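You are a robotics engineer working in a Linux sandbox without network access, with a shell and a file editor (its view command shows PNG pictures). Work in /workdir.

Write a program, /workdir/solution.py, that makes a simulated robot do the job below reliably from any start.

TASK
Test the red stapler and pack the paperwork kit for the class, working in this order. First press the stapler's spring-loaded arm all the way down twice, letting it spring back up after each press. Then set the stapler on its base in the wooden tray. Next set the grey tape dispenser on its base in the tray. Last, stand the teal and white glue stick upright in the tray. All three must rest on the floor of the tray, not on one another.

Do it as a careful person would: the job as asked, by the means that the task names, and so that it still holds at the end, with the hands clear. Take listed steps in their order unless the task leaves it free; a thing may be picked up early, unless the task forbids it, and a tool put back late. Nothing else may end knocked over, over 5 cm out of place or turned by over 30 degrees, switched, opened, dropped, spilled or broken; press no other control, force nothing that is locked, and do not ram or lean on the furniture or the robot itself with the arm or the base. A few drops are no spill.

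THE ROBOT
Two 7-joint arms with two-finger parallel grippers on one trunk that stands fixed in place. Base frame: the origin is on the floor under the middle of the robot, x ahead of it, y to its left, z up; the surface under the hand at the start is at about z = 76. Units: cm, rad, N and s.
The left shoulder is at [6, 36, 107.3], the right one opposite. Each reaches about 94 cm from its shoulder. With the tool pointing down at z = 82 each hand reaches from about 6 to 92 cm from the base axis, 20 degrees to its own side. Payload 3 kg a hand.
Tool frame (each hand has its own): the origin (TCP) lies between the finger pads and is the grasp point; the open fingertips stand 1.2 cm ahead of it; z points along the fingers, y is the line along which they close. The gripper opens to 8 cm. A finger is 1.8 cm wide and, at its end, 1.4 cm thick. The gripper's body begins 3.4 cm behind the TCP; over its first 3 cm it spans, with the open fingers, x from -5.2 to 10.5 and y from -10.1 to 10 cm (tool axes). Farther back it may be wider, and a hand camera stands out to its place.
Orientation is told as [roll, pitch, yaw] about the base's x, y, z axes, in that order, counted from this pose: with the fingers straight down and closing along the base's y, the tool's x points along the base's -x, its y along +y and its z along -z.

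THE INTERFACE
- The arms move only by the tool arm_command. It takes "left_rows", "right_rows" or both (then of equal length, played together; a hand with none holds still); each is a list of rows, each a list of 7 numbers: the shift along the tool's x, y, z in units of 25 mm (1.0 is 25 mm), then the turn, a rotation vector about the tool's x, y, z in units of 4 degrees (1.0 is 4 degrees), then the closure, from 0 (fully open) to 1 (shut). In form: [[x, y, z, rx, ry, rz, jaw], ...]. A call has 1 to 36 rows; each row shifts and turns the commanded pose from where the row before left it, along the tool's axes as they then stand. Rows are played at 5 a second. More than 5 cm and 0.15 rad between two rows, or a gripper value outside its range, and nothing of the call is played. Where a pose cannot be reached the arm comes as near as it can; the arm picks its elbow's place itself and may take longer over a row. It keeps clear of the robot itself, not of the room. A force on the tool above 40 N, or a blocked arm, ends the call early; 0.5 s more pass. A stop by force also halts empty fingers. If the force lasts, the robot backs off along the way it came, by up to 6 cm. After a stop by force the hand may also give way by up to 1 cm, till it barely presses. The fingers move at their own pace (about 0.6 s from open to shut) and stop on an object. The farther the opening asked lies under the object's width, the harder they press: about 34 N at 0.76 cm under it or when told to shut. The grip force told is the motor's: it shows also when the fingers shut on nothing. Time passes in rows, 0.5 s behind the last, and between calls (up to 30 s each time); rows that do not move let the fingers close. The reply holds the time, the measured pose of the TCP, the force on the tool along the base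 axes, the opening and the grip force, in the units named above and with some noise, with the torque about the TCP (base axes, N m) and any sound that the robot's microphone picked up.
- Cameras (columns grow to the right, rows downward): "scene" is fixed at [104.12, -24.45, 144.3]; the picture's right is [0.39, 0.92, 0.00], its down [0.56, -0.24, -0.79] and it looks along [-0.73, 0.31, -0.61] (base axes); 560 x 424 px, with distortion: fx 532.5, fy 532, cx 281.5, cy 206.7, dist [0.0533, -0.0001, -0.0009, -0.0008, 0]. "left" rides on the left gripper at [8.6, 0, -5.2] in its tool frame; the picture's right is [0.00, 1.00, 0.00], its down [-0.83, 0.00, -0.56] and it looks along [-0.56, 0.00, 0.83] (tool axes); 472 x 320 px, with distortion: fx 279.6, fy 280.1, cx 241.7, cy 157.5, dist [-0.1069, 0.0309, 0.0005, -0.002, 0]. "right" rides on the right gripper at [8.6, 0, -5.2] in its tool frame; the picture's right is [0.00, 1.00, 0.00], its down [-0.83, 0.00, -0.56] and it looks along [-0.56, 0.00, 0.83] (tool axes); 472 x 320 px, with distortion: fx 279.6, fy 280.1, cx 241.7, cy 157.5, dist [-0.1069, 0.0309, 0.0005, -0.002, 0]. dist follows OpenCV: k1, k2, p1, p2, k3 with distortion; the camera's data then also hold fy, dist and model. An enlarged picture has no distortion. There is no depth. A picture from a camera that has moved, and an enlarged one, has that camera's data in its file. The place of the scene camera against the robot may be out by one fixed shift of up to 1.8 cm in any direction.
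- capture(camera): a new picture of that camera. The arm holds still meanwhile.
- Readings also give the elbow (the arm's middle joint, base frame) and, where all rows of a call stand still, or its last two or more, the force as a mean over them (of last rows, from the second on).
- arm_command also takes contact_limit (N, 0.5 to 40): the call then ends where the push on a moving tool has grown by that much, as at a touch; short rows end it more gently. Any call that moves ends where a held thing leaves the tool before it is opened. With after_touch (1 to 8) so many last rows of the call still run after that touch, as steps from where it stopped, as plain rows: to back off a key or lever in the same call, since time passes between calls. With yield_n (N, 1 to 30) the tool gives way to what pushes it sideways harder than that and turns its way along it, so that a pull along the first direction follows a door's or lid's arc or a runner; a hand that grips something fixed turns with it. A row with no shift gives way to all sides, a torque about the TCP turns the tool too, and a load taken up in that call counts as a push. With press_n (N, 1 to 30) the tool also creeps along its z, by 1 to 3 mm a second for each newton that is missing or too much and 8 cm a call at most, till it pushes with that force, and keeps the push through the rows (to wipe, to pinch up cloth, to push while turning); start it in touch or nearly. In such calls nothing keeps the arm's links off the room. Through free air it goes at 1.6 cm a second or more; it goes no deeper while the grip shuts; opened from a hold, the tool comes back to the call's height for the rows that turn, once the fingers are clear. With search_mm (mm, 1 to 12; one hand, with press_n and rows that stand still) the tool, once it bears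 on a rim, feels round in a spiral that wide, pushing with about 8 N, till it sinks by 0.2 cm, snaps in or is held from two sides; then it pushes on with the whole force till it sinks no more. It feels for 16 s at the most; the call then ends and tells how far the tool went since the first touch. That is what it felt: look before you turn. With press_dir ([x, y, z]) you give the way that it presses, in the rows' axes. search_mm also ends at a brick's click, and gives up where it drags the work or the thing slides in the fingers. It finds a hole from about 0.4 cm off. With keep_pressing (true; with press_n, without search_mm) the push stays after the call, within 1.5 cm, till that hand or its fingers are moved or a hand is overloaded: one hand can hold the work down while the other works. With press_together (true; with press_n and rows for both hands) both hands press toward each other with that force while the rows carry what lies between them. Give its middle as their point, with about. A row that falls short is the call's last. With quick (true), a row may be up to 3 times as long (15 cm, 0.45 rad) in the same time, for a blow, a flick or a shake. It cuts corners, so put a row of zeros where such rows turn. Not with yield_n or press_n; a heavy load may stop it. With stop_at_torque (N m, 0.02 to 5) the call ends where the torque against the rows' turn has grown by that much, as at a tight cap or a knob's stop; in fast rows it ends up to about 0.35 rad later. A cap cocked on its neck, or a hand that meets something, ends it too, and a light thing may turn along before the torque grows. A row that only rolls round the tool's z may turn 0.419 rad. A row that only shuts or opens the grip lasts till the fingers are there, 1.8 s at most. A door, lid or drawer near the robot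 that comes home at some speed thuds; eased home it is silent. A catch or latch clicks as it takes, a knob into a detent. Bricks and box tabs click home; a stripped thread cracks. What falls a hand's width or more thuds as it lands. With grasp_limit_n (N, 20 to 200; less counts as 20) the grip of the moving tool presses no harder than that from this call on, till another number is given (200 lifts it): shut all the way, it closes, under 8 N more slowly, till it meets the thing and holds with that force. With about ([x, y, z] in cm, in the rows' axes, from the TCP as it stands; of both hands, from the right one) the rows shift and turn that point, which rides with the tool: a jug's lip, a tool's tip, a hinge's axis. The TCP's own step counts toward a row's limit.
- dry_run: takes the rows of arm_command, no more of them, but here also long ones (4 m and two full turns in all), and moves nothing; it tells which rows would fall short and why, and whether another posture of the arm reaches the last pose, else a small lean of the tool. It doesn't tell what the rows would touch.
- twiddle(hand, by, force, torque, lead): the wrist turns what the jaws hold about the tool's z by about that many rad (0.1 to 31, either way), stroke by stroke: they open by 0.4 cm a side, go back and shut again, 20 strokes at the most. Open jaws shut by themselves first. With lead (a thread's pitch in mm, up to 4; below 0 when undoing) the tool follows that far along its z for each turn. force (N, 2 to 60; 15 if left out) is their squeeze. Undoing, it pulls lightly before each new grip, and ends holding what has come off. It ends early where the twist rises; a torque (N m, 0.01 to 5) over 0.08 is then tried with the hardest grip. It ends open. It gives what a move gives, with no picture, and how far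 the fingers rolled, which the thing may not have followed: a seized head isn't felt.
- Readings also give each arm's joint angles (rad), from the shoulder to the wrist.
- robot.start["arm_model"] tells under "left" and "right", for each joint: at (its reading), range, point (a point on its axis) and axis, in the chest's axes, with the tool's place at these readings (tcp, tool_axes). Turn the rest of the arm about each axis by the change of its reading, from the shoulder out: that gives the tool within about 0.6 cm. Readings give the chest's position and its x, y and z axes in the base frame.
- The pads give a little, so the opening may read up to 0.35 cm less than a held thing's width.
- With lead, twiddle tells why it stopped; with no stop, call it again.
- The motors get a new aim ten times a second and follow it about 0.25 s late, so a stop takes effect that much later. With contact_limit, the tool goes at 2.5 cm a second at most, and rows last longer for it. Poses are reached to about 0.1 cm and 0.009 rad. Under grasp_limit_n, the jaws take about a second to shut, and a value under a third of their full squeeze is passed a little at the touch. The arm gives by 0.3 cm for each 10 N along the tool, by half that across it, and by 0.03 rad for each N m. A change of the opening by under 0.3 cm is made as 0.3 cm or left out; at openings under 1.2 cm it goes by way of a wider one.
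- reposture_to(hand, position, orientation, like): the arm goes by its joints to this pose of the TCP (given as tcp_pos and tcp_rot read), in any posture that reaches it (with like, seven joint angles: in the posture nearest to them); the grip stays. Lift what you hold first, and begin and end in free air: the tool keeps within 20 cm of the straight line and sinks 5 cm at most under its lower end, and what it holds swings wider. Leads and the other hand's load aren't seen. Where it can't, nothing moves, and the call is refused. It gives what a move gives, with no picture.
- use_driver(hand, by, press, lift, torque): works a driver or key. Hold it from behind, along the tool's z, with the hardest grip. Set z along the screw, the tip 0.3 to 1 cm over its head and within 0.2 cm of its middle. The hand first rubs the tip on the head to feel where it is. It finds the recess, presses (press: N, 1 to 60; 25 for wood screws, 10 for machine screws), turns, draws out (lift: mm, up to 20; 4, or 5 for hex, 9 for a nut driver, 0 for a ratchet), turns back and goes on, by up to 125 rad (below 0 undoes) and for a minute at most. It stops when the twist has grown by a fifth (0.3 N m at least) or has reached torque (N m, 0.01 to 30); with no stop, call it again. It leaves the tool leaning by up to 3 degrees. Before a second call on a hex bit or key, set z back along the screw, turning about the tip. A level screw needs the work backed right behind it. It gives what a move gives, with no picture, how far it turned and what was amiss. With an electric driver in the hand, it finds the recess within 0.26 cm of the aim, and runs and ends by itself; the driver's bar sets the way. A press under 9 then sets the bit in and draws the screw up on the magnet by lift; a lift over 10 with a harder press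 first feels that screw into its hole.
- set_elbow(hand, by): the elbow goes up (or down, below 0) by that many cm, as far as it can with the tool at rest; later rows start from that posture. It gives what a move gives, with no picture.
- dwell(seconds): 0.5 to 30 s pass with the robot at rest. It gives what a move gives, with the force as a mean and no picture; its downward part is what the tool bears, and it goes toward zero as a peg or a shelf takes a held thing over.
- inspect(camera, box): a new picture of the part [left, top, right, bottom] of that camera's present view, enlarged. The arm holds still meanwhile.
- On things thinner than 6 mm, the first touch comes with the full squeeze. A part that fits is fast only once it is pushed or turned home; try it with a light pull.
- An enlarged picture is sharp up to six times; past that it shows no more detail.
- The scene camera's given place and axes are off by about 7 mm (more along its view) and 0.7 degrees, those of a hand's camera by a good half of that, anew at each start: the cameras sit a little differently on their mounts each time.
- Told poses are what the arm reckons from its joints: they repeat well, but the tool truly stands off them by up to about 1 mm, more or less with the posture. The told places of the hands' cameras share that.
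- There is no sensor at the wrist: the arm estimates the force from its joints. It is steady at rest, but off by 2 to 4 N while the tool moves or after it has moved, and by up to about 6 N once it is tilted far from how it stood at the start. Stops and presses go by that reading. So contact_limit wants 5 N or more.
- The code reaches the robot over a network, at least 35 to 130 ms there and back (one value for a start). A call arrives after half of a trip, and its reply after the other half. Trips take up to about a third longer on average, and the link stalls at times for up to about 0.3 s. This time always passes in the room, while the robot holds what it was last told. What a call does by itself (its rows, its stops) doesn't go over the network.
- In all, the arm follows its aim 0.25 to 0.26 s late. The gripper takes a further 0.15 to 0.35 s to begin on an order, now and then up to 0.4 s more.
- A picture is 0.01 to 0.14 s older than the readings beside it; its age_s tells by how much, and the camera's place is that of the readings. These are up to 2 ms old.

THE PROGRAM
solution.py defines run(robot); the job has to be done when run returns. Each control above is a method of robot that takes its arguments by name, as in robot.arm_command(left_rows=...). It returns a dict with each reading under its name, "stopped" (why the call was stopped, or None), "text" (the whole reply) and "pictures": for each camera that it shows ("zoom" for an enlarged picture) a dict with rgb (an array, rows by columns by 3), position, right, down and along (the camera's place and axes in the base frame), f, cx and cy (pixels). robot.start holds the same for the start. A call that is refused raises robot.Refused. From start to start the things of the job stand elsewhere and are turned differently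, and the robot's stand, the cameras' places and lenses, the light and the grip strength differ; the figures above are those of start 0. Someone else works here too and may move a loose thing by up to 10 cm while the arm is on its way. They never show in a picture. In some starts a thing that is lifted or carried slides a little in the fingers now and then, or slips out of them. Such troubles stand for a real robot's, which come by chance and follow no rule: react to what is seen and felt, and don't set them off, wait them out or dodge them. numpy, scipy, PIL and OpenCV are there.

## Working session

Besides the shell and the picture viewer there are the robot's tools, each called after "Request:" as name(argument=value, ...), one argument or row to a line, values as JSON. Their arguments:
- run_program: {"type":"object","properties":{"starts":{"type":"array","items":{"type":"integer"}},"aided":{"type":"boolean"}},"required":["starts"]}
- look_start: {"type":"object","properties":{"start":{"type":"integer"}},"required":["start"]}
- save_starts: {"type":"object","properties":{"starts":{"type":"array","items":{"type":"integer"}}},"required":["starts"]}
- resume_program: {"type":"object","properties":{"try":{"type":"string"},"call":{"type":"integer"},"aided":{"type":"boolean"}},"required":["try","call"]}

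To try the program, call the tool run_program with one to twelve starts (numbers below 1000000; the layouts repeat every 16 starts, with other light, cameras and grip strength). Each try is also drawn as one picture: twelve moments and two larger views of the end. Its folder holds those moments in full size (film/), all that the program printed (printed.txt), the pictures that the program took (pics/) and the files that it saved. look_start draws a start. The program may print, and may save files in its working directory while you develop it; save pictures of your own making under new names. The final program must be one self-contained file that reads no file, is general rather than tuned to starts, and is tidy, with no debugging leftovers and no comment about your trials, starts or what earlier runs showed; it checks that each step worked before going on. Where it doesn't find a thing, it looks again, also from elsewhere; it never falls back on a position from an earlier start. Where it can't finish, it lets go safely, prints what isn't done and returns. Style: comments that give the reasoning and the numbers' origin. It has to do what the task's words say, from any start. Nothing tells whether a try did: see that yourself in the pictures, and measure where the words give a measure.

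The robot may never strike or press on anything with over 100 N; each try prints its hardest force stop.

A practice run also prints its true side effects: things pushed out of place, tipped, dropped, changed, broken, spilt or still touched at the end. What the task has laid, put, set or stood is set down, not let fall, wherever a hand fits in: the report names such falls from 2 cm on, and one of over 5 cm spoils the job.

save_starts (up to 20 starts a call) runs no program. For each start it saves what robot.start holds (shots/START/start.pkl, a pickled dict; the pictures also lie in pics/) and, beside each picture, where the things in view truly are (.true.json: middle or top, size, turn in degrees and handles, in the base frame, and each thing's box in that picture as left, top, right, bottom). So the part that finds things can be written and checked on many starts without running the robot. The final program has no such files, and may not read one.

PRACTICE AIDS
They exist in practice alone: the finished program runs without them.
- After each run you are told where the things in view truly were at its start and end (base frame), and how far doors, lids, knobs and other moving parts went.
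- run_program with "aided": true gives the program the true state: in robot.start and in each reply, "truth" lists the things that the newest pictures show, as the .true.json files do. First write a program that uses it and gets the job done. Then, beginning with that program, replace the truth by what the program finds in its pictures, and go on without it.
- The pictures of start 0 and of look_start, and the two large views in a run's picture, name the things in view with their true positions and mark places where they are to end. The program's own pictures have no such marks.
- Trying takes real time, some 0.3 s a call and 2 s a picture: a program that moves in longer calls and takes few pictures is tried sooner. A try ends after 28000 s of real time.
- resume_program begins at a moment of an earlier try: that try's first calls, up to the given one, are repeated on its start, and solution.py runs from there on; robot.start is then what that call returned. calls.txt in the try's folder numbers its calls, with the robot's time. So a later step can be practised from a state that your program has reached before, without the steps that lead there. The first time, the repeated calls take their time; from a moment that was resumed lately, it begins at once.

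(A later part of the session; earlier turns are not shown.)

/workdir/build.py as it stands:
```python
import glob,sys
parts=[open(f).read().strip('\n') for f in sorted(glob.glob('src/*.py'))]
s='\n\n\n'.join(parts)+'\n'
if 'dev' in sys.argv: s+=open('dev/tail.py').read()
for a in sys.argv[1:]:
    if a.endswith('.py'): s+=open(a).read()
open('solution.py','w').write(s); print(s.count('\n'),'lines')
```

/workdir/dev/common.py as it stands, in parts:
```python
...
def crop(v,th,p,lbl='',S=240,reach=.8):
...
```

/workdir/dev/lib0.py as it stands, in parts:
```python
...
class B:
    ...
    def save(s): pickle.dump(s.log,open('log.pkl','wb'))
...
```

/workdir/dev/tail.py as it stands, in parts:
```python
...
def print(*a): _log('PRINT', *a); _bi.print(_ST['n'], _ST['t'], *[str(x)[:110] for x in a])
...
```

Request:
run_program(
  starts=[236,237,238,239,240,241,242,243,244,245,246,247],
  aided=false,
)

```text
start 236: the program ran to its end; ended at 269 s after 215 calls; force stops 0; side effects: none; picture: runs/036_start236/film.png
truly, at the start (base frame, cm): stapler arm middle [55.4, 24.3, 80.1], turned to -0.0 degrees (shut 0.0, open 9.0); stapler middle [55.3, 24.3, 77.6], turned -6.0 degrees; tray top [50.9, 4.3, 76.6], turned -97.0 degrees; tape dispenser middle [57.4, -31.8, 79.6], turned 179.0 degrees; glue stick middle [70.7, 13.0, 80.8], turned 62.0 degrees; braided zip pull middle [72.4, -10.1, 76.4], turned 8.0 degrees; braided zip pull middle [72.4, -4.9, 76.4], turned -6.0 degrees; flip lid middle [81.8, -4.9, 80.9], turned to -0.0 degrees (shut 0.0, open 140.0); bead jar lid middle [69.0, 60.0, 84.4], turned -90.0 degrees; wooden project tray middle [50.9, 4.3, 77.4], turned -97.0 degrees; flip lid middle [83.2, -4.8, 80.9],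 turned to -0.0 degrees (shut 0.0, open 140.0); pale pink bead box middle [81.8, -5.0, 78.4], turned -85.0 degrees; flip lid middle [84.5, -4.6, 80.9], turned to -0.0 degrees (shut 0.0, open 140.0); silver bead box middle [83.2, -5.0, 78.4], turned -87.0 degrees; receipt pad middle [74.0, -30.0, 76.4], turned -90.0 degrees; flip lid middle [85.8, -4.7, 80.9], turned to -0.0 degrees (shut 0.0, open 140.0)
truly, at the end (base frame, cm): stapler arm middle [45.8, 2.0, 80.7], turned to -0.0 degrees (shut 0.0, open 9.0); stapler middle [45.8, 2.1, 78.2], turned -97.0 degrees; tray top [50.9, 4.3, 76.6], turned -97.0 degrees; tape dispenser middle [54.2, 1.2, 80.2], turned -97.0 degrees; glue stick middle [49.9, 12.6, 81.4], turned 56.0 degrees; bead jar lid middle [69.0, 60.0, 84.4], turned -90.0 degrees; bead jar middle [69.0, 60.0, 80.4], turned -90.0 degrees
truly, parts that move: stapler arm turns from 0 (shut) to 9 (open) degrees: -0 at the start, -0 to 9 on the way, -0 at the end; flip lid turns from 0 (shut) to 140 (open) degrees: -0 at the start, -0 to -0 on the way, -0 at the end; flip lid turns from 0 (shut) to 140 (open) degrees: -0 at the start, -0 to -0 on the way, -0 at the end; flip lid turns from 0 (shut) to 140 (open) degrees: -0 at the start, -0 to -0 on the way, -0 at the end; flip lid turns from 0 (shut) to 140 (open) degrees: -0 at the start, -0 to -0 on the way, -0 at the end; flip lid turns from 0 (shut) to 140 (open) degrees: -0 at the start, -0 to -0 on the way, -0 at the end; purple lighter key slides from 0 (shut) to 5 (open) mm: -0 at the start, -0 to -0 on the way, -0 at the end
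Setback: stopped in row 4 (left hand): the held thing left the tool; the commanded pose is now the measured one
Setback: stopped in row 5 (right hand): the held thing left the tool; the commanded pose is now the measured one
Setback: stopped in row 4 (right hand): the held thing left the tool; the commanded pose is now the measured one
Done: the stapler is tested and the kit is packed.

start 237: the program ran to its end; ended at 145 s after 109 calls; force stops 0; side effects: none; picture: runs/036_start237/film.png
truly, at the start (base frame, cm): stapler arm middle [55.0, 31.0, 80.1], turned to -0.0 degrees (shut 0.0, open 9.0); stapler middle [54.9, 31.0, 77.6], turned -13.0 degrees; tray top [53.2, 12.0, 76.6], turned 9.0 degrees; tape dispenser middle [60.7, -17.1, 79.6], turned -174.0 degrees; glue stick middle [81.3, -2.2, 80.8], turned -29.0 degrees; wooden project tray middle [53.2, 12.0, 77.4], turned 9.0 degrees; braided zip pull middle [77.4, -9.9, 76.4], turned -6.0 degrees; braided zip pull middle [77.4, -15.1, 76.4], turned 8.0 degrees; flip lid middle [86.8, -9.9, 80.9], turned to -0.0 degrees (shut 0.0, open 140.0); flip lid middle [88.2, -9.8, 80.9], turned to -0.0 degrees (shut 0.0, open 140.0); pale pink bead box middle [86.8, -10.0, 78.4], turned -85.0 degrees; flip lid middle [89.5, -9.6, 80.9], turned to -0.0 degrees (shut 0.0, open 140.0); silver bead box middle [88.2, -10.0, 78.4], turned -87.0 degrees; flip lid middle [90.8, -9.7, 80.9], turned to -0.0 degrees (shut 0.0, open 140.0); peach bead box middle [89.5, -9.8, 78.4], turned -85.0 degrees
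truly, at the end (base frame, cm): stapler arm middle [50.4, 16.6, 80.7], turned to -0.0 degrees (shut 0.0, open 9.0); stapler middle [50.3, 16.6, 78.2], turned 9.0 degrees; tray top [53.2, 12.0, 76.6], turned 9.0 degrees; tape dispenser middle [51.0, 7.8, 80.2], turned -172.0 degrees; glue stick middle [61.4, 11.2, 81.4], turned -22.0 degrees; bead jar lid middle [74.0, 55.0, 84.4], turned -90.0 degrees; bead jar lid middle [74.0, 64.0, 84.4], turned -90.0 degrees; bead jar middle [74.0, 55.0, 80.4], turned -90.0 degrees; bead jar middle [74.0, 64.0, 80.4], turned -90.0 degrees
truly, parts that move: stapler arm turns from 0 (shut) to 9 (open) degrees: -0 at the start, -0 to 9 on the way, -0 at the end; flip lid turns from 0 (shut) to 140 (open) degrees: -0 at the start, -0 to -0 on the way, -0 at the end; flip lid turns from 0 (shut) to 140 (open) degrees: -0 at the start, -0 to -0 on the way, -0 at the end; flip lid turns from 0 (shut) to 140 (open) degrees: -0 at the start, -0 to -0 on the way, -0 at the end; flip lid turns from 0 (shut) to 140 (open) degrees: -0 at the start, -0 to -0 on the way, -0 at the end
Done: the stapler is tested and the kit is packed.

start 238: the program ran to its end; ended at 151 s after 115 calls; force stops 0; side effects: none; picture: runs/036_start238/film.png
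truly, at the start (base frame, cm): stapler arm middle [49.5, 30.7, 80.1], turned to -0.0 degrees (shut 0.0, open 9.0); stapler middle [49.6, 30.7, 77.6], turned 162.0 degrees; tray top [53.7, 7.2, 76.6], turned -177.0 degrees; tape dispenser middle [62.6, -28.4, 79.6], turned -94.0 degrees; glue stick middle [84.5, 3.9, 80.8], turned -142.0 degrees; wooden project tray middle [53.7, 7.2, 77.4], turned -177.0 degrees; braided zip pull middle [77.4, -15.1, 76.4], turned 8.0 degrees; braided zip pull middle [77.4, -9.9, 76.4], turned -6.0 degrees; flip lid middle [86.8, -9.9, 80.9], turned to -0.0 degrees (shut 0.0, open 140.0); bead jar lid middle [74.0, 55.0, 84.4], turned -90.0 degrees; flip lid middle [88.2, -9.8, 80.9], turned to -0.0 degrees (shut 0.0, open 140.0); receipt pad middle [79.0, -35.0, 76.4], turned -90.0 degrees; pale pink bead box middle [86.8, -10.0, 78.4], turned -85.0 degrees; flip lid middle [89.5, -9.6, 80.9], turned to -0.0 degrees (shut 0.0, open 140.0); silver bead box middle [88.2, -10.0, 78.4], turned -87.0 degrees; bead jar middle [74.0, 55.0, 80.4], turned -90.0 degrees
truly, at the end (base frame, cm): stapler arm middle [56.2, 12.4, 80.7], turned to -0.0 degrees (shut 0.0, open 9.0); stapler middle [56.4, 12.4, 78.2], turned -177.0 degrees; tray top [53.7, 7.2, 76.6], turned -177.0 degrees; tape dispenser middle [57.1, 3.4, 80.2], turned -178.0 degrees; glue stick middle [45.5, 9.0, 81.4], turned -110.0 degrees
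truly, parts that move: stapler arm turns from 0 (shut) to 9 (open) degrees: -0 at the start, -0 to 9 on the way, -0 at the end; flip lid turns from 0 (shut) to 140 (open) degrees: -0 at the start, -0 to -0 on the way, -0 at the end; flip lid turns from 0 (shut) to 140 (open) degrees: -0 at the start, -0 to -0 on the way, -0 at the end; flip lid turns from 0 (shut) to 140 (open) degrees: -0 at the start, -0 to -0 on the way, -0 at the end; flip lid turns from 0 (shut) to 140 (open) degrees: -0 at the start, -0 to -0 on the way, -0 at the end
Done: the stapler is tested and the kit is packed.

start 239: the program ran to its end; ended at 151 s after 112 calls; force stops 0; side effects: none; picture: runs/036_start239/film.png
truly, at the start (base frame, cm): stapler arm middle [58.8, 25.9, 80.1], turned to -0.0 degrees (shut 0.0, open 9.0); stapler middle [58.7, 25.9, 77.6], turned 6.0 degrees; tray top [58.8, 2.5, 76.6], turned -105.0 degrees; tape dispenser middle [51.2, -29.8, 79.6], turned 59.0 degrees; glue stick middle [65.2, -19.5, 80.8], turned 11.0 degrees; bead jar lid middle [74.0, 50.0, 84.4], turned -90.0 degrees; wooden project tray middle [58.8, 2.5, 77.4], turned -105.0 degrees; braided zip pull middle [77.4, -14.9, 76.4], turned -6.0 degrees; braided zip pull middle [77.4, -20.1, 76.4], turned 8.0 degrees; bead jar middle [74.0, 50.0, 80.4], turned -90.0 degrees; bead jar lid middle [74.0, 59.0, 84.4], turned -90.0 degrees; pattern handout middle [87.8, 30.4, 76.0], its own corners [[74.1, 42.3, 76.0], [72.0, 21.4, 76.0], [101.6, 18.6, 76.5], [103.6, 39.5, 76.0]], 100% lying open; bead jar middle [74.0, 59.0, 80.4], turned -90.0 degrees; flip lid middle [86.8, -14.9, 80.9], turned to -0.0 degrees (shut 0.0, open 140.0); flip lid middle [88.2,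 -14.8, 80.9], turned to -0.0 degrees (shut 0.0, open 140.0); pale pink bead box middle [86.8, -15.0, 78.4], turned -85.0 degrees
truly, at the end (base frame, cm): stapler arm middle [54.7, 6.1, 80.7], turned to -0.0 degrees (shut 0.0, open 9.0); stapler middle [54.8, 6.2, 78.2], turned -105.0 degrees; tray top [58.8, 2.5, 76.6], turned -105.0 degrees; tape dispenser middle [63.2, 4.2, 80.2], turned 76.0 degrees; glue stick middle [52.8, -4.5, 81.4], turned -2.0 degrees; bead jar lid middle [74.0, 50.0, 84.4], turned -90.0 degrees; bead jar lid middle [74.0, 59.0, 84.4], turned -90.0 degrees; bead jar middle [74.0, 50.0, 80.4], turned -90.0 degrees; bead jar middle [74.0, 59.0, 80.4], turned -90.0 degrees
truly, parts that move: stapler arm turns from 0 (shut) to 9 (open) degrees: -0 at the start, -0 to 9 on the way, -0 at the end; flip lid turns from 0 (shut) to 140 (open) degrees: -0 at the start, -0 to -0 on the way, -0 at the end; flip lid turns from 0 (shut) to 140 (open) degrees: -0 at the start, -0 to -0 on the way, -0 at the end; flip lid turns from 0 (shut) to 140 (open) degrees: -0 at the start, -0 to -0 on the way, -0 at the end; flip lid turns from 0 (shut) to 140 (open) degrees: -0 at the start, -0 to -0 on the way, -0 at the end
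Done: the stapler is tested and the kit is packed.

start 240: the program ran to its end; ended at 168 s after 139 calls; force stops 0; side effects: none; picture: runs/036_start240/film.png
truly, at the start (base frame, cm): stapler arm middle [54.6, 26.8, 80.1], turned to -0.0 degrees (shut 0.0, open 9.0); stapler middle [54.6, 26.7, 77.6], turned 110.0 degrees; tray top [48.2, 5.0, 76.6], turned -86.0 degrees; tape dispenser middle [45.8, -25.1, 79.6], turned -133.0 degrees; glue stick middle [67.1, 12.2, 80.8], turned -77.0 degrees; wooden project tray middle [48.2, 5.0, 77.4], turned -86.0 degrees; braided zip pull middle [72.4, -10.1, 76.4], turned 8.0 degrees; braided zip pull middle [72.4, -4.9, 76.4], turned -6.0 degrees; flip lid middle [81.8, -4.9, 80.9], turned to -0.0 degrees (shut 0.0, open 140.0); receipt pad middle [74.0, -30.0, 76.4], turned -90.0 degrees; flip lid middle [83.2, -4.8, 80.9], turned to -0.0 degrees (shut 0.0, open 140.0); pale pink bead box middle [81.8, -5.0, 78.4], turned -85.0 degrees; flip lid middle [84.5, -4.6, 80.9], turned to -0.0 degrees (shut 0.0, open 140.0); silver bead box middle [83.2, -5.0, 78.4], turned -87.0 degrees; flip lid middle [85.8, -4.7, 80.9], turned to -0.0 degrees (shut 0.0, open 140.0)
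truly, at the end (base frame, cm): stapler arm middle [53.2, 2.7, 80.7], turned to -0.0 degrees (shut 0.0, open 9.0); stapler middle [53.2, 2.5, 78.2], turned 94.0 degrees; tray top [48.2, 5.0, 76.6], turned -86.0 degrees; tape dispenser middle [44.6, 1.8, 80.2], turned -86.0 degrees; glue stick middle [49.7, 13.2, 81.4], turned -74.0 degrees; bead jar lid middle [69.0, 60.0, 84.4], turned -90.0 degrees; bead jar lid middle [69.0, 69.0, 84.4], turned -90.0 degrees; bead jar middle [69.0, 60.0, 80.4], turned -90.0 degrees; bead jar middle [69.0, 69.0, 80.4], turned -90.0 degrees
truly, parts that move: stapler arm turns from 0 (shut) to 9 (open) degrees: -0 at the start, -0 to 9 on the way, -0 at the end; flip lid turns from 0 (shut) to 140 (open) degrees: -0 at the start, -0 to -0 on the way, -0 at the end; flip lid turns from 0 (shut) to 140 (open) degrees: -0 at the start, -0 to -0 on the way, -0 at the end; flip lid turns from 0 (shut) to 140 (open) degrees: -0 at the start, -0 to -0 on the way, -0 at the end; flip lid turns from 0 (shut) to 140 (open) degrees: -0 at the start, -0 to -0 on the way, -0 at the end; flip lid turns from 0 (shut) to 140 (open) degrees: -0 at the start, -0 to -0 on the way, -0 at the end
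Setback: the stapler is not where it was
Done: the stapler is tested and the kit is packed.

start 241: the program ran to its end; ended at 180 s after 145 calls; force stops 0; side effects: none; picture: runs/036_start241/film.png
truly, at the start (base frame, cm): stapler arm middle [54.5, 25.1, 80.1], turned to -0.0 degrees (shut 0.0, open 9.0); stapler middle [54.5, 25.2, 77.6], turned -109.0 degrees; tray top [57.7, -4.2, 76.6], turned 118.0 degrees; tape dispenser middle [50.5, -31.4, 79.6], turned -91.0 degrees; glue stick middle [63.6, 15.3, 80.8], turned -61.0 degrees; braided zip pull middle [77.4, -20.1, 76.4], turned 8.0 degrees; braided zip pull middle [77.4, -14.9, 76.4], turned -6.0 degrees; flip lid middle [86.8, -14.9, 80.9], turned to -0.0 degrees (shut 0.0, open 140.0); flip lid middle [88.2, -14.8, 80.9], turned to -0.0 degrees (shut 0.0, open 140.0); wooden project tray middle [57.7, -4.2, 77.4], turned 118.0 degrees; pale pink bead box middle [86.8, -15.0, 78.4], turned -85.0 degrees; flip lid middle [89.5, -14.6, 80.9], turned to -0.0 degrees (shut 0.0, open 140.0); receipt pad middle [79.0, -40.0, 76.4], turned -90.0 degrees; silver bead box middle [88.2, -15.0, 78.4], turned -87.0 degrees; flip lid middle [90.8, -14.7, 80.9], turned to -0.0 degrees (shut 0.0, open 140.0); peach bead box middle [89.5, -14.8, 78.4], turned -85.0 degrees
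truly, at the end (base frame, cm): stapler arm middle [54.9, -8.9, 80.7], turned to -0.0 degrees (shut 0.0, open 9.0); stapler middle [54.8, -8.8, 78.2], turned -61.0 degrees; tray top [57.7, -4.2, 76.6], turned 118.0 degrees; tape dispenser middle [62.2, -4.8, 80.2], turned -62.0 degrees; glue stick middle [53.9, 3.1, 81.4], turned -62.0 degrees
truly, parts that move: stapler arm turns from 0 (shut) to 9 (open) degrees: -0 at the start, -0 to 9 on the way, -0 at the end; flip lid turns from 0 (shut) to 140 (open) degrees: -0 at the start, -0 to -0 on the way, -0 at the end; flip lid turns from 0 (shut) to 140 (open) degrees: -0 at the start, -0 to -0 on the way, -0 at the end; flip lid turns from 0 (shut) to 140 (open) degrees: -0 at the start, -0 to -0 on the way, -0 at the end; flip lid turns from 0 (shut) to 140 (open) degrees: -0 at the start, -0 to -0 on the way, -0 at the end; flip lid turns from 0 (shut) to 140 (open) degrees: -0 at the start, -0 to -0 on the way, -0 at the end
Setback: the stapler is not where it was
Done: the stapler is tested and the kit is packed.

start 242: the program ran to its end; ended at 165 s after 115 calls; force stops 0; side effects: none; picture: runs/036_start242/film.png
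truly, at the start (base frame, cm): stapler arm middle [61.4, 29.0, 80.1], turned to -0.0 degrees (shut 0.0, open 9.0); stapler middle [61.5, 29.1, 77.6], turned -130.0 degrees; tray top [54.4, -1.3, 76.6], turned 59.0 degrees; tape dispenser middle [60.4, -25.9, 79.6], turned -111.0 degrees; glue stick middle [87.7, 10.5, 80.8], turned -179.0 degrees; wooden project tray middle [54.4, -1.3, 77.4], turned 59.0 degrees; braided zip pull middle [77.4, -10.1, 76.4], turned 8.0 degrees; braided zip pull middle [77.4, -4.9, 76.4], turned -6.0 degrees; receipt pad middle [79.0, -30.0, 76.4], turned -90.0 degrees; flip lid middle [86.8, -4.9, 80.9], turned to -0.0 degrees (shut 0.0, open 140.0); flip lid middle [88.2, -4.8, 80.9], turned to -0.0 degrees (shut 0.0, open 140.0); pale pink bead box middle [86.8, -5.0, 78.4], turned -85.0 degrees; flip lid middle [89.5, -4.6, 80.9], turned to -0.0 degrees (shut 0.0, open 140.0); silver bead box middle [88.2, -5.0, 78.4], turned -87.0 degrees; flip lid middle [90.8, -4.7, 80.9], turned to -0.0 degrees (shut 0.0, open 140.0); peach bead box middle [89.5, -4.8, 78.4], turned -85.0 degrees
truly, at the end (base frame, cm): stapler arm middle [48.8, -1.3, 80.7], turned to -0.0 degrees (shut 0.0, open 9.0); stapler middle [48.8, -1.2, 78.2], turned -121.0 degrees; tray top [54.4, -1.3, 76.6], turned 59.0 degrees; tape dispenser middle [56.4, -5.5, 80.2], turned -121.0 degrees; glue stick middle [56.8, 6.6, 81.4], turned 85.0 degrees; bead jar lid middle [74.0, 60.0, 84.4], turned -90.0 degrees
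truly, parts that move: stapler arm turns from 0 (shut) to 9 (open) degrees: -0 at the start, -0 to 9 on the way, -0 at the end; flip lid turns from 0 (shut) to 140 (open) degrees: -0 at the start, -0 to -0 on the way, -0 at the end; flip lid turns from 0 (shut) to 140 (open) degrees: -0 at the start, -0 to -0 on the way, -0 at the end; flip lid turns from 0 (shut) to 140 (open) degrees: -0 at the start, -0 to -0 on the way, -0 at the end; flip lid turns from 0 (shut) to 140 (open) degrees: -0 at the start, -0 to -0 on the way, -0 at the end; flip lid turns from 0 (shut) to 140 (open) degrees: -0 at the start, -0 to -0 on the way, -0 at the end
Done: the stapler is tested and the kit is packed.

start 243: the program ran to its end; ended at 146 s after 111 calls; force stops 0; side effects: none; picture: runs/036_start243/film.png
truly, at the start (base frame, cm): stapler arm middle [48.9, 12.5, 80.1], turned to -0.0 degrees (shut 0.0, open 9.0); stapler middle [49.0, 12.6, 77.6], turned -114.0 degrees; tray top [50.9, -6.7, 76.6], turned -176.0 degrees; tape dispenser middle [52.5, -29.6, 79.6], turned -68.0 degrees; glue stick middle [66.8, 10.0, 80.8], turned 154.0 degrees; receipt pad middle [74.0, -35.0, 76.4], turned -90.0 degrees; braided zip pull middle [72.4, -15.1, 76.4], turned 8.0 degrees; bead jar lid middle [69.0, 55.0, 84.4], turned -90.0 degrees; braided zip pull middle [72.4, -9.9, 76.4], turned -6.0 degrees; pattern handout middle [84.5, 22.7, 76.0], its own corners [[68.8, 31.9, 76.0], [70.6, 11.0, 76.3], [100.2, 13.4, 76.0], [98.4, 34.3, 76.0]], 100% lying open; pattern handout middle [82.8, 35.4, 76.0], its own corners [[69.1, 47.3, 76.0], [67.0, 26.4, 76.0], [96.6, 23.6, 76.5], [98.6, 44.5, 76.0]], 100% lying open; wooden project tray middle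 [50.9, -6.7, 77.4], turned -176.0 degrees; bead jar middle [69.0, 55.0, 80.4], turned -90.0 degrees; flip lid middle [81.8, -9.9, 80.9], turned to -0.0 degrees (shut 0.0, open 140.0); flip lid middle [83.2, -9.8, 80.9], turned to -0.0 degrees (shut 0.0, open 140.0); pale pink bead box middle [81.8, -10.0, 78.4], turned -85.0 degrees
truly, at the end (base frame, cm): stapler arm middle [47.7, -2.2, 80.7], turned to -0.0 degrees (shut 0.0, open 9.0); stapler middle [47.9, -2.2, 78.2], turned -176.0 degrees; tray top [50.9, -6.7, 76.6], turned -176.0 degrees; tape dispenser middle [48.5, -10.6, 80.2], turned -177.0 degrees; glue stick middle [59.0, -2.1, 81.4], turned 151.0 degrees
truly, parts that move: stapler arm turns from 0 (shut) to 9 (open) degrees: -0 at the start, -0 to 9 on the way, -0 at the end; flip lid turns from 0 (shut) to 140 (open) degrees: -0 at the start, -0 to -0 on the way, -0 at the end; flip lid turns from 0 (shut) to 140 (open) degrees: -0 at the start, -0 to -0 on the way, -0 at the end; flip lid turns from 0 (shut) to 140 (open) degrees: -0 at the start, -0 to -0 on the way, -0 at the end; flip lid turns from 0 (shut) to 140 (open) degrees: -0 at the start, -0 to -0 on the way, -0 at the end; flip lid turns from 0 (shut) to 140 (open) degrees: -0 at the start, -0 to -0 on the way, -0 at the end
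Done: the stapler is tested and the kit is packed.

start 244: the program ran to its end; ended at 148 s after 114 calls; force stops 0; side effects: none; picture: runs/036_start244/film.png
truly, at the start (base frame, cm): stapler arm middle [59.4, 35.9, 80.1], turned to -0.0 degrees (shut 0.0, open 9.0); stapler middle [59.3, 35.8, 77.6], turned 23.0 degrees; tray top [51.3, 0.4, 76.6], turned -94.0 degrees; tape dispenser middle [51.9, -29.9, 79.6], turned 89.0 degrees; glue stick middle [66.4, 20.0, 80.8], turned -2.0 degrees; wooden project tray middle [51.3, 0.4, 77.4], turned -94.0 degrees; bead jar lid middle [74.0, 55.0, 84.4], turned -90.0 degrees; bead jar middle [74.0, 55.0, 80.4], turned -90.0 degrees; braided zip pull middle [77.4, -15.1, 76.4], turned 8.0 degrees; braided zip pull middle [77.4, -9.9, 76.4], turned -6.0 degrees; bead jar lid middle [74.0, 64.0, 84.4], turned -90.0 degrees
truly, at the end (base frame, cm): stapler arm middle [46.5, -2.3, 80.7], turned to -0.0 degrees (shut 0.0, open 9.0); stapler middle [46.5, -2.2, 78.2], turned -94.0 degrees; tray top [51.3, 0.4, 76.6], turned -94.0 degrees; tape dispenser middle [55.0, -2.6, 80.2], turned 86.0 degrees; glue stick middle [47.9, 9.0, 81.4], turned 0.0 degrees; bead jar lid middle [74.0, 55.0, 84.4], turned -90.0 degrees; bead jar lid middle [74.0, 64.0, 84.4], turned -90.0 degrees; bead jar middle [74.0, 55.0, 80.4], turned -90.0 degrees; bead jar middle [74.0, 64.0, 80.4], turned -90.0 degrees
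truly, parts that move: stapler arm turns from 0 (shut) to 9 (open) degrees: -0 at the start, -0 to 9 on the way, -0 at the end; flip lid turns from 0 (shut) to 140 (open) degrees: -0 at the start, -0 to -0 on the way, -0 at the end; flip lid turns from 0 (shut) to 140 (open) degrees: -0 at the start, -0 to -0 on the way, -0 at the end; flip lid turns from 0 (shut) to 140 (open) degrees: -0 at the start, -0 to -0 on the way, -0 at the end; flip lid turns from 0 (shut) to 140 (open) degrees: -0 at the start, -0 to -0 on the way, -0 at the end; flip lid turns from 0 (shut) to 140 (open) degrees: -0 at the start, -0 to -0 on the way, -0 at the end
Done: the stapler is tested and the kit is packed.

start 245: the program ran to its end; ended at 272 s after 200 calls; force stops 0; side effects: none; picture: runs/036_start245/film.png
truly, at the start (base frame, cm): stapler arm middle [47.8, 28.5, 80.1], turned to -0.0 degrees (shut 0.0, open 9.0); stapler middle [47.9, 28.4, 77.6], turned 133.0 degrees; tray top [50.2, 6.3, 76.6], turned 106.0 degrees; tape dispenser middle [50.2, -19.1, 79.6], turned -108.0 degrees; glue stick middle [65.9, 6.2, 80.8], turned 76.0 degrees; braided zip pull middle [72.4, -10.1, 76.4], turned 8.0 degrees; wooden project tray middle [50.2, 6.3, 77.4], turned 106.0 degrees; braided zip pull middle [72.4, -4.9, 76.4], turned -6.0 degrees; flip lid middle [81.8, -4.9, 80.9], turned to -0.0 degrees (shut 0.0, open 140.0); flip lid middle [83.2, -4.8, 80.9], turned to -0.0 degrees (shut 0.0, open 140.0); pale pink bead box middle [81.8, -5.0, 78.4], turned -85.0 degrees; flip lid middle [84.5, -4.6, 80.9], turned to -0.0 degrees (shut 0.0, open 140.0); silver bead box middle [83.2, -5.0, 78.4], turned -87.0 degrees; receipt pad middle [74.0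, -30.0, 76.4], turned -90.0 degrees; flip lid middle [85.8, -4.7, 80.9], turned to -0.0 degrees (shut 0.0, open 140.0); peach bead box middle [84.5, -4.8, 78.4], turned -85.0 degrees
truly, at the end (base frame, cm): stapler arm middle [54.1, 10.3, 80.7], turned to -0.0 degrees (shut 0.0, open 9.0); stapler middle [54.1, 10.1, 78.2], turned 106.0 degrees; tray top [50.2, 6.4, 76.6], turned 106.0 degrees; tape dispenser middle [45.7, 8.2, 80.2], turned -73.0 degrees; glue stick middle [56.5, -0.6, 81.4], turned 80.0 degrees
truly, parts that move: stapler arm turns from 0 (shut) to 9 (open) degrees: -0 at the start, -0 to 9 on the way, -0 at the end; flip lid turns from 0 (shut) to 140 (open) degrees: -0 at the start, -0 to -0 on the way, -0 at the end; flip lid turns from 0 (shut) to 140 (open) degrees: -0 at the start, -0 to -0 on the way, -0 at the end; flip lid turns from 0 (shut) to 140 (open) degrees: -0 at the start, -0 to -0 on the way, -0 at the end; flip lid turns from 0 (shut) to 140 (open) degrees: -0 at the start, -0 to -0 on the way, -0 at the end; flip lid turns from 0 (shut) to 140 (open) degrees: -0 at the start, -0 to -0 on the way, -0 at the end
Setback: stopped in row 5 (right hand): the held thing left the tool; the commanded pose is now the measured one
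Setback: the tape dispenser met something on its way down
Done: the stapler is tested and the kit is packed.

start 246: the program ran to its end; ended at 151 s after 113 calls; force stops 0; side effects: none; picture: runs/036_start246/film.png
truly, at the start (base frame, cm): stapler arm middle [57.0, 32.3, 80.1], turned to -0.0 degrees (shut 0.0, open 9.0); stapler middle [56.9, 32.4, 77.6], turned -31.0 degrees; tray top [55.0, -1.9, 76.6], turned 154.0 degrees; tape dispenser middle [51.1, -32.4, 79.6], turned -163.0 degrees; glue stick middle [76.8, 3.1, 80.8], turned 106.0 degrees; braided zip pull middle [77.4, -15.1, 76.4], turned 8.0 degrees; braided zip pull middle [77.4, -9.9, 76.4], turned -6.0 degrees; wooden project tray middle [55.0, -1.9, 77.4], turned 154.0 degrees; receipt pad middle [79.0, -35.0, 76.4], turned -90.0 degrees; flip lid middle [86.8, -9.9, 80.9], turned to -0.0 degrees (shut 0.0, open 140.0); flip lid middle [88.2, -9.8, 80.9], turned to -0.0 degrees (shut 0.0, open 140.0); pale pink bead box middle [86.8, -10.0, 78.4], turned -85.0 degrees; flip lid middle [89.5, -9.6, 80.9], turned to -0.0 degrees (shut 0.0, open 140.0); silver bead box middle [88.2, -10.0, 78.4], turned -87.0 degrees; flip lid middle [90.8, -9.7, 80.9], turned to -0.0 degrees (shut 0.0, open 140.0); peach bead box middle [89.5, -9.8, 78.4], turned -85.0 degrees
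truly, at the end (base frame, cm): stapler arm middle [59.6, 1.2, 80.7], turned to -0.0 degrees (shut 0.0, open 9.0); stapler middle [59.5, 1.2, 78.2], turned -25.0 degrees; tray top [55.0, -1.9, 76.6], turned 154.0 degrees; tape dispenser middle [55.9, -6.4, 80.2], turned 154.0 degrees; glue stick middle [49.2, 5.3, 81.4], turned 113.0 degrees
truly, parts that move: stapler arm turns from 0 (shut) to 9 (open) degrees: -0 at the start, -0 to 9 on the way, -0 at the end; flip lid turns from 0 (shut) to 140 (open) degrees: -0 at the start, -0 to -0 on the way, -0 at the end; flip lid turns from 0 (shut) to 140 (open) degrees: -0 at the start, -0 to -0 on the way, -0 at the end; flip lid turns from 0 (shut) to 140 (open) degrees: -0 at the start, -0 to -0 on the way, -0 at the end; flip lid turns from 0 (shut) to 140 (open) degrees: -0 at the start, -0 to -0 on the way, -0 at the end; flip lid turns from 0 (shut) to 140 (open) degrees: -0 at the start, -0 to -0 on the way, -0 at the end
Done: the stapler is tested and the kit is packed.

start 247: the program ran to its end; ended at 184 s after 145 calls; force stops 0; side effects: none; picture: runs/036_start247/film.png
truly, at the start (base frame, cm): stapler arm middle [53.5, 29.8, 80.1], turned to -0.0 degrees (shut 0.0, open 9.0); stapler middle [53.4, 29.9, 77.6], turned -62.0 degrees; tray top [53.7, 4.0, 76.6], turned 25.0 degrees; tape dispenser middle [44.9, -43.6, 79.7], turned -124.0 degrees; glue stick middle [61.7, -21.0, 80.8], turned 76.0 degrees; braided zip pull middle [72.4, -20.1, 76.4], turned 8.0 degrees; braided zip pull middle [72.4, -14.9, 76.4], turned -6.0 degrees; flip lid middle [81.8, -14.9, 80.9], turned to -0.0 degrees (shut 0.0, open 140.0); wooden project tray middle [53.7, 4.0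, 77.4], turned 25.0 degrees; flip lid middle [83.2, -14.8, 80.9], turned to -0.0 degrees (shut 0.0, open 140.0); pale pink bead box middle [81.8, -15.0, 78.4], turned -85.0 degrees; flip lid middle [84.5, -14.6, 80.9], turned to -0.0 degrees (shut 0.0, open 140.0); silver bead box middle [83.2, -15.0, 78.4], turned -87.0 degrees; flip lid middle [85.8, -14.7, 80.9], turned to -0.0 degrees (shut 0.0, open 140.0); peach bead box middle [84.5, -14.8, 78.4], turned -85.0 degrees; receipt pad middle [74.0, -40.0, 76.4], turned -90.0 degrees
truly, at the end (base frame, cm): stapler arm middle [54.1, 9.4, 80.7], turned to -0.0 degrees (shut 0.0, open 9.0); stapler middle [54.2, 9.5, 78.2], turned -154.0 degrees; tray top [53.7, 4.0, 76.6], turned 25.0 degrees; tape dispenser middle [57.5, 1.8, 80.2], turned -155.0 degrees; glue stick middle [47.1, -1.2, 81.4], turned 67.0 degrees; receipt pad middle [74.0, -40.0, 76.4], turned -90.0 degrees
truly, parts that move: stapler arm turns from 0 (shut) to 9 (open) degrees: -0 at the start, -0 to 9 on the way, -0 at the end; flip lid turns from 0 (shut) to 140 (open) degrees: -0 at the start, -0 to -0 on the way, -0 at the end; flip lid turns from 0 (shut) to 140 (open) degrees: -0 at the start, -0 to -0 on the way, -0 at the end; flip lid turns from 0 (shut) to 140 (open) degrees: -0 at the start, -0 to -0 on the way, -0 at the end; flip lid turns from 0 (shut) to 140 (open) degrees: -0 at the start, -0 to -0 on the way, -0 at the end; flip lid turns from 0 (shut) to 140 (open) degrees: -0 at the start, -0 to -0 on the way, -0 at the end
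Setback: stopped in row 5 (left hand): the held thing left the tool; the commanded pose is now the measured one
Done: the stapler is tested and the kit is packed.
```

```bash
cd /workdir && ls runs/036_start245/pics | grep png | tr '\n' ' ' ; echo; sed -n 95,165p runs/036_start245/calls.txt | tr '\n' ';'; python3 - <<'E'
from PIL import Image, ImageDraw
import glob
ds=sorted(glob.glob('/workdir/runs/035_*')+glob.glob('/workdir/runs/036_*'))
W,H=240,170
im=Image.new('RGB',(W*6,H*4))
for i,d in enumerate(ds):
    p=Image.open(sorted(glob.glob(d+'/film/*.png'))[-1]).convert('RGB'); w,h=p.size
    p=p.crop((int(w*.25),int(h*.33),int(w*.8),int(h*.85))).resize((W,H)); ImageDraw.Draw(p).text((4,4),d[-3:],fill=(255,255,0)); im.paste(p,((i%6)*W,(i//6)*H))
im.save('/workdir/pics/ends.png')
E
```

```text
000_left.png 000_right.png 000_scene.png 002_left.png 003_right.png 006_left.png 007_right.png 009_left.png 010_right.png 016_left.png 020_left.png 028_left.png 031_left.png 034_left.png 042_left.png 045_left.png 048_left.png 050_left.png 055_left.png 057_left.png 060_left.png 068_left.png 073_right.png 075_right.png 078_right.png 082_right.png 091_right.png 094_right.png 097_right.png 104_left.png 107_left.png 110_left.png 115_right.png 117_right.png 120_right.png 124_right.png 126_right.png 129_right.png 132_right.png 147_right.png 151_right.png 154_right.png 160_left.png 163_left.png 166_left.png 171_right.png 173_right.png 175_right.png 179_right.png 182_right.png 184_right.png 194_right.png 199_left.png 201_left.png 203_left.png 207_left.png 209_left.png 212_left.png 214_left.png 221_left.png 225_left.png 228_left.png 231_left.png 
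95 126.6 s capture;96 127.9 s arm_command;97 128.0 s capture;98 132.1 s arm_command;99 132.2 s capture;100 134.0 s arm_command;101 135.1 s arm_command;102 136.5 s arm_command;103 136.6 s capture;104 138.6 s arm_command;105 138.7 s capture;106 140.7 s arm_command;107 140.8 s capture;108 142.3 s arm_command;109 143.6 s arm_command;110 143.8 s capture;111 149.7 s arm_command;112 151.4 s arm_command;113 153.6 s arm_command;114 154.9 s arm_command;115 156.3 s arm_command;116 157.3 s arm_command;117 158.8 s arm_command;118 160.0 s arm_command;119 161.6 s arm_command;120 162.4 s arm_command;121 162.6 s dry_run;122 166.2 s arm_command;123 166.3 s capture;124 166.5 s dry_run;125 168.7 s arm_command;126 168.8 s capture;127 169.0 s dry_run;128 172.0 s arm_command;129 172.2 s capture;130 173.8 s arm_command;131 177.2 s arm_command;132 177.3 s dry_run;133 180.8 s arm_command;134 180.9 s capture;135 181.1 s dry_run;136 183.3 s arm_command;137 183.5 s capture;138 183.6 s dry_run;139 185.9 s arm_command;140 186.0 s capture;141 190.1 s arm_command;142 190.3 s dry_run;143 193.2 s arm_command;144 193.4 s capture;145 194.5 s arm_command;146 194.6 s capture;147 197.8 s arm_command;148 198.0 s capture;149 199.8 s arm_command;150 200.9 s arm_command;151 202.6 s arm_command;152 202.7 s capture;153 204.7 s arm_command;154 204.8 s capture;155 207.5 s arm_command;156 207.7 s capture;157 210.5 s arm_command;158 212.0 s arm_command;159 213.5 s arm_command;160 214.9 s arm_command;161 216.7 s arm_command;162 217.9 s arm_command;163 219.4 s arm_command;164 221.4 s arm_command;165 221.5 s capture;
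```

View /workdir/pics/ends.png

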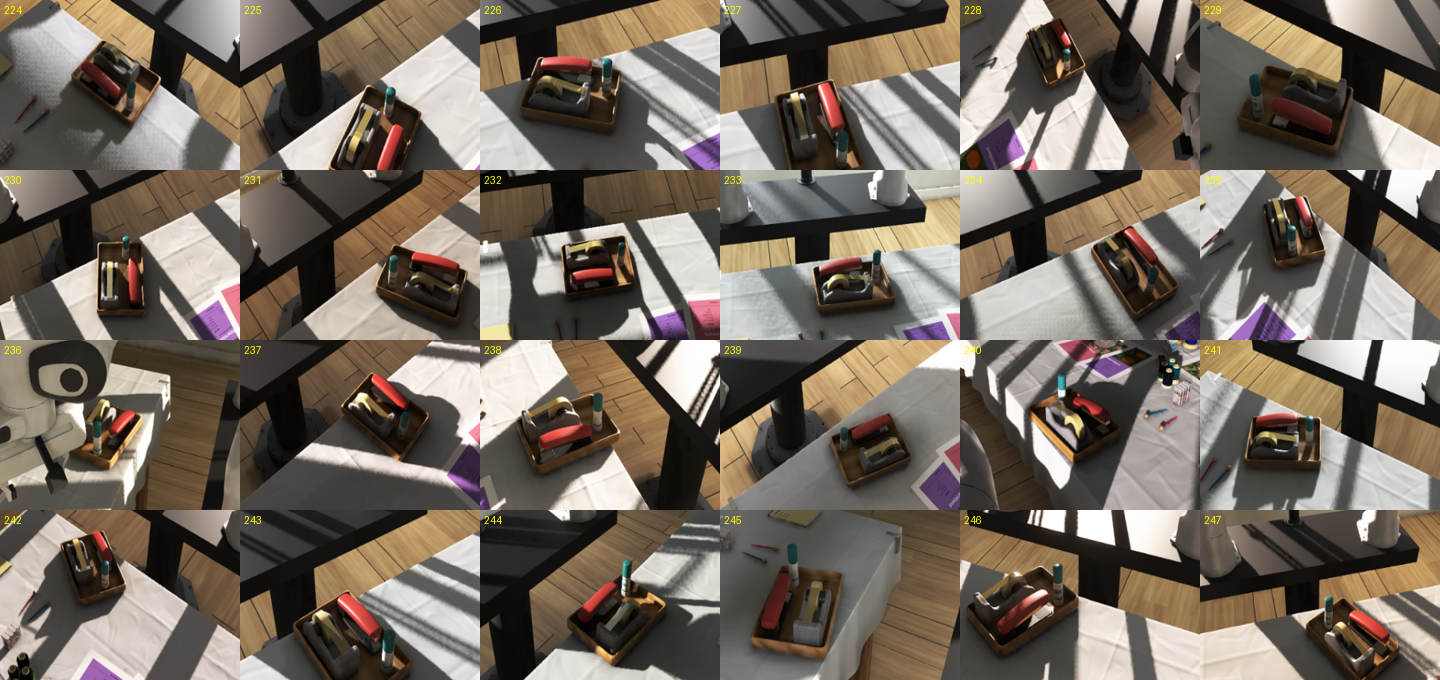

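```bash
cd /workdir && python3 - <<'E'
from PIL import Image, ImageDraw
import json
d='runs/036_start245/pics/'
names=['120_right','124_right','126_right','129_right','132_right','147_right','179_right','184_right']
W,H=378,256
im=Image.new('RGB',(W*4,H*2))
for i,n in enumerate(names):
    p=Image.open(d+n+'.png').convert('RGB').resize((W,H)); j=json.load(open(d+n+'.json')); print(n,j['position'],j['right'])
    ImageDraw.Draw(p).text((4,4),n,fill=(255,255,0)); im.paste(p,((i%4)*W,(i//4)*H))
im.save('pics/m245.png')
E
```

```text
120_right [47.78, -23.47, 85.2] [-0.9969, 0.0781, 0.0059]
124_right [47.69, -23.45, 89.07] [-0.9969, 0.0781, -0.0049]
126_right [48.35, -12.65, 89.64] [-0.9939, -0.1102, 0.0019]
129_right [48.58, -1.5, 89.93] [-0.9566, -0.2913, -0.005]
132_right [48.73, -1.46, 89.5] [-0.9548, -0.2973, 0.0019]
147_right [31.9, -10.24, 103.88] [0.1051, 0.9944, -0.0072]
179_right [47.92, -23.71, 89.21] [-0.9971, 0.0762, 0.0015]
184_right [48.5, -1.45, 89.96] [-0.9568, -0.2908, -0.0034]
```

View /workdir/pics/m245.png

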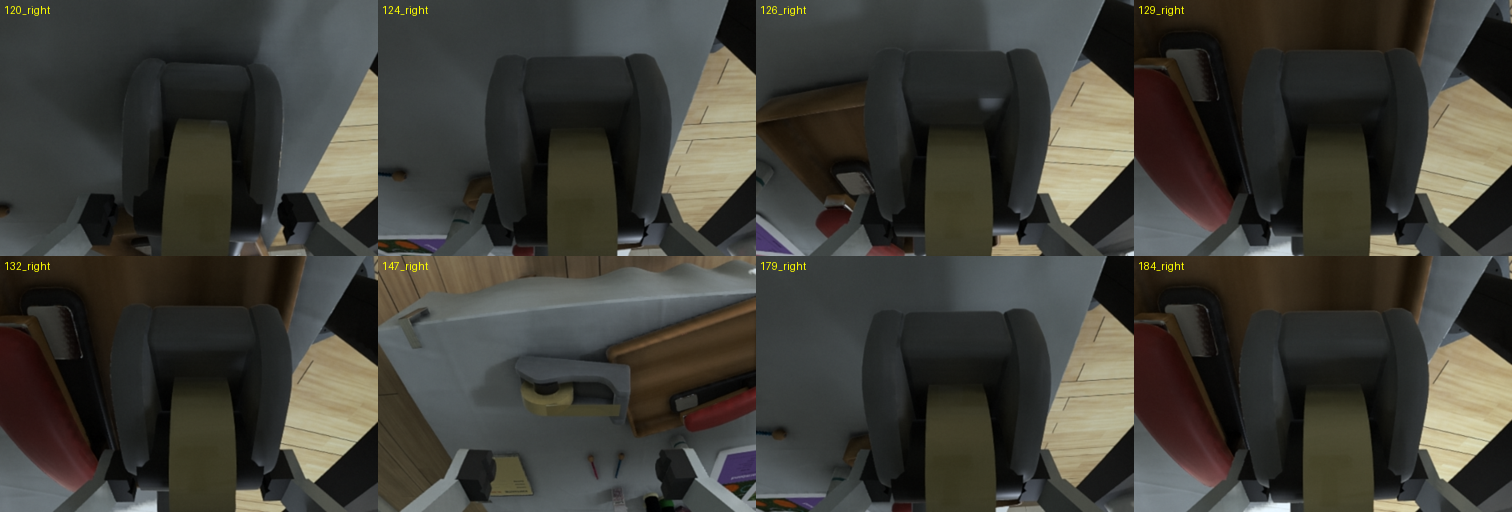

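```bash
cd /workdir && python3 build.py dev && grep -h "SLID tape\|HELD tape" runs/02[12]_*/trace.txt runs/034_*/trace.txt | awk '{for(i=1;i<=NF;i++) if($i=="tilt") print $(i+1)}' | sort -n | uniq -c | tr '\n' ';'
```

```text
1391 lines
     24 0;      6 1;      1 2;      1 4;
```

Request:
run_program(
  starts=[245],
  aided=true,
)

```text
start 245: the program ran to its end; ended at 212 s after 168 calls; force stops 0; side effects: none; picture: runs/037_start245/film.png
truly, at the start (base frame, cm): stapler arm middle [47.8, 28.5, 80.1], turned to -0.0 degrees (shut 0.0, open 9.0); stapler middle [47.9, 28.4, 77.6], turned 133.0 degrees; tray top [50.2, 6.3, 76.6], turned 106.0 degrees; tape dispenser middle [50.2, -19.1, 79.6], turned -108.0 degrees; glue stick middle [65.9, 6.2, 80.8], turned 76.0 degrees; braided zip pull middle [72.4, -10.1, 76.4], turned 8.0 degrees; wooden project tray middle [50.2, 6.3, 77.4], turned 106.0 degrees; braided zip pull middle [72.4, -4.9, 76.4], turned -6.0 degrees; flip lid middle [81.8, -4.9, 80.9], turned to -0.0 degrees (shut 0.0, open 140.0); flip lid middle [83.2, -4.8, 80.9], turned to -0.0 degrees (shut 0.0, open 140.0); pale pink bead box middle [81.8, -5.0, 78.4], turned -85.0 degrees; flip lid middle [84.5, -4.6, 80.9], turned to -0.0 degrees (shut 0.0, open 140.0); silver bead box middle [83.2, -5.0, 78.4], turned -87.0 degrees; receipt pad middle [74.0, -30.0, 76.4], turned -90.0 degrees; flip lid middle [85.8, -4.7, 80.9], turned to -0.0 degrees (shut 0.0, open 140.0); peach bead box middle [84.5, -4.8, 78.4], turned -85.0 degrees
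truly, at the end (base frame, cm): stapler arm middle [54.1, 10.3, 80.7], turned to -0.0 degrees (shut 0.0, open 9.0); stapler middle [54.1, 10.1, 78.2], turned 106.0 degrees; tray top [50.2, 6.3, 76.6], turned 106.0 degrees; tape dispenser middle [45.7, 8.2, 80.2], turned -74.0 degrees; glue stick middle [56.2, -0.6, 81.4], turned 86.0 degrees
truly, parts that move: stapler arm turns from 0 (shut) to 9 (open) degrees: -0 at the start, -0 to 9 on the way, -0 at the end; flip lid turns from 0 (shut) to 140 (open) degrees: -0 at the start, -0 to -0 on the way, -0 at the end; flip lid turns from 0 (shut) to 140 (open) degrees: -0 at the start, -0 to -0 on the way, -0 at the end; flip lid turns from 0 (shut) to 140 (open) degrees: -0 at the start, -0 to -0 on the way, -0 at the end; flip lid turns from 0 (shut) to 140 (open) degrees: -0 at the start, -0 to -0 on the way, -0 at the end; flip lid turns from 0 (shut) to 140 (open) degrees: -0 at the start, -0 to -0 on the way, -0 at the end
16 21.6 Setback: the stapler is not where it was
69 81.7 Setback: stopped in row 5 (left hand): the held thing left the tool; the commanded pose is now the measured on
168 212.4 Done: the stapler is tested and the kit is packed.
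```

```bash
cd /workdir && cp old/clean_v3.py solution.py && grep -E "HELD|SLID|feel|MOVED|confirm tape" runs/037_start245/trace.txt | cut -c1-150 | tail -32; grep -h "SLID tape" runs/0*/trace.txt | cut -c1-120 | awk '{for(i=1;i<=NF;i++) if($i=="tilt" && $(i+1)>3) print}' | head; grep -l "SLID tape" runs/0*/trace.txt | head -20
```

```text
15 21.6 MOVED stapler [47.9, 28.4, 77.6] 133.0 -> [55.1, 31.0, 77.6] 101.0 tilt 0
15 21.6 feel False dz [0.01 0.03 0.  ] [0.9, -1.0, 0.6]
42 47.8 feel False dz [-0.05 -0.05  0.01] [-0.2, -2.3, 0.1]
53 60.3 feel False dz [-0.01 -0.08 -0.02] [0.8, -1.7, 1.3]
65 77.2 feel False dz [ 0.02  0.05 -0.07] [0.1, -2.2, -0.7]
69 81.7 HELD stapler [-1.08 -0.04  6.89] tilt 0 [76.0, 79.2] 0.0
96 114.0 feel False dz [-0.01 -0.03  0.05] [-1.1, -0.8, 0.5]
100 118.2 HELD stapler [-0.22  0.05  2.49] tilt 1 [80.2, 83.6] 3.54
106 127.6 feel False dz [ 0.02 -0.   -0.04] [1.4, -0.7, -1.3]
107 130.1 feel True dz [ 0.01 -0.    1.52] [-0.3, -0.5, -0.5]
115 139.9   fit confirm tape dispenser 0.87 (1.00) shift 0.22 err [-0.15 -0.28 -0.  ] 0
117 141.2   fit confirm tape dispenser 0.88 (1.00) shift 0.04 err [-0.16 -0.25 -0.  ] 0
118 144.5 feel False dz [ 0.02 -0.05 -0.01] [-0.4, -0.7, -0.3]
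119 144.5   fit confirm tape dispenser 0.95 (0.33) shift 0.28 err [-0.24 -0.18 -0.  ] 2
122 149.2 HELD tape dispenser [-1.54 -0.03  0.59] tilt 0 [80.4, 87.7] 5.79
130 158.9 feel False dz [ 0.04 -0.07  0.08] [-0.2, -0.1, -6.9]
131 161.5 feel True dz [ 0.06 -0.1   1.51] [-0.6, -0.4, -5.2]
135 165.4   fit confirm tape dispenser 0.77 (0.99) shift 0.06 err [-0.01 -0.25 -0.  ] 0
142 179.0 feel False dz [ 0.1  -0.05 -0.14] [-0.9, -1.4, 0.2]
146 183.8 HELD glue stick [-0.13 -0.07  2.34] tilt 0 [82.0, 91.7] 2.43
152 192.3 feel False dz [-0.01 -0.05 -0.1 ] [0.1, -1.8, -0.1]
153 194.8 feel True dz [ 0.03 -0.02  1.52] [0.1, -1.9, 1.8]
102 125.0 SLID tape dispenser [0.96 0.15 3.29] tilt 16 [76.6, 87.9] 6.6
66 86.4 SLID tape dispenser [-1.45  0.05  0.68] tilt 7 [80.0, 89.0] 5.79
68 88.3 SLID tape dispenser [-1.49  0.05  0.66] tilt 14 [78.4, 89.0] 5.79
66 86.9 SLID tape dispenser [-1.5   0.05  0.56] tilt 5 [80.6, 89.1] 5.8
68 88.9 SLID tape dispenser [-1.52  0.11  0.5 ] tilt 9 [79.4, 88.9] 5.8
70 90.7 SLID tape dispenser [-1.47  0.05  0.54] tilt 13 [78.5, 89.0] 5.8
73 98.8 SLID tape dispenser [-1.5  -0.09  0.48] tilt 14 [78.6, 89.4] 5.81
76 103.0 SLID tape dispenser [-1.51 -0.05  0.36] tilt 10 [76.9, 86.6] 5.8
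77 104.6 SLID tape dispenser [-1.51 -0.06  0.35] tilt 7 [76.8, 85.8] 5.8
222 251.7 SLID tape dispenser [ 1.14 -0.04  0.67] tilt 4 [79.7, 88.0] 5.8
runs/011_start13/trace.txt
runs/011_start15/trace.txt
runs/011_start6/trace.txt
runs/011_start7/trace.txt
runs/011_start9/trace.txt
runs/019_start114/trace.txt
runs/019_start118/trace.txt
runs/019_start119/trace.txt
runs/022_start140/trace.txt
```

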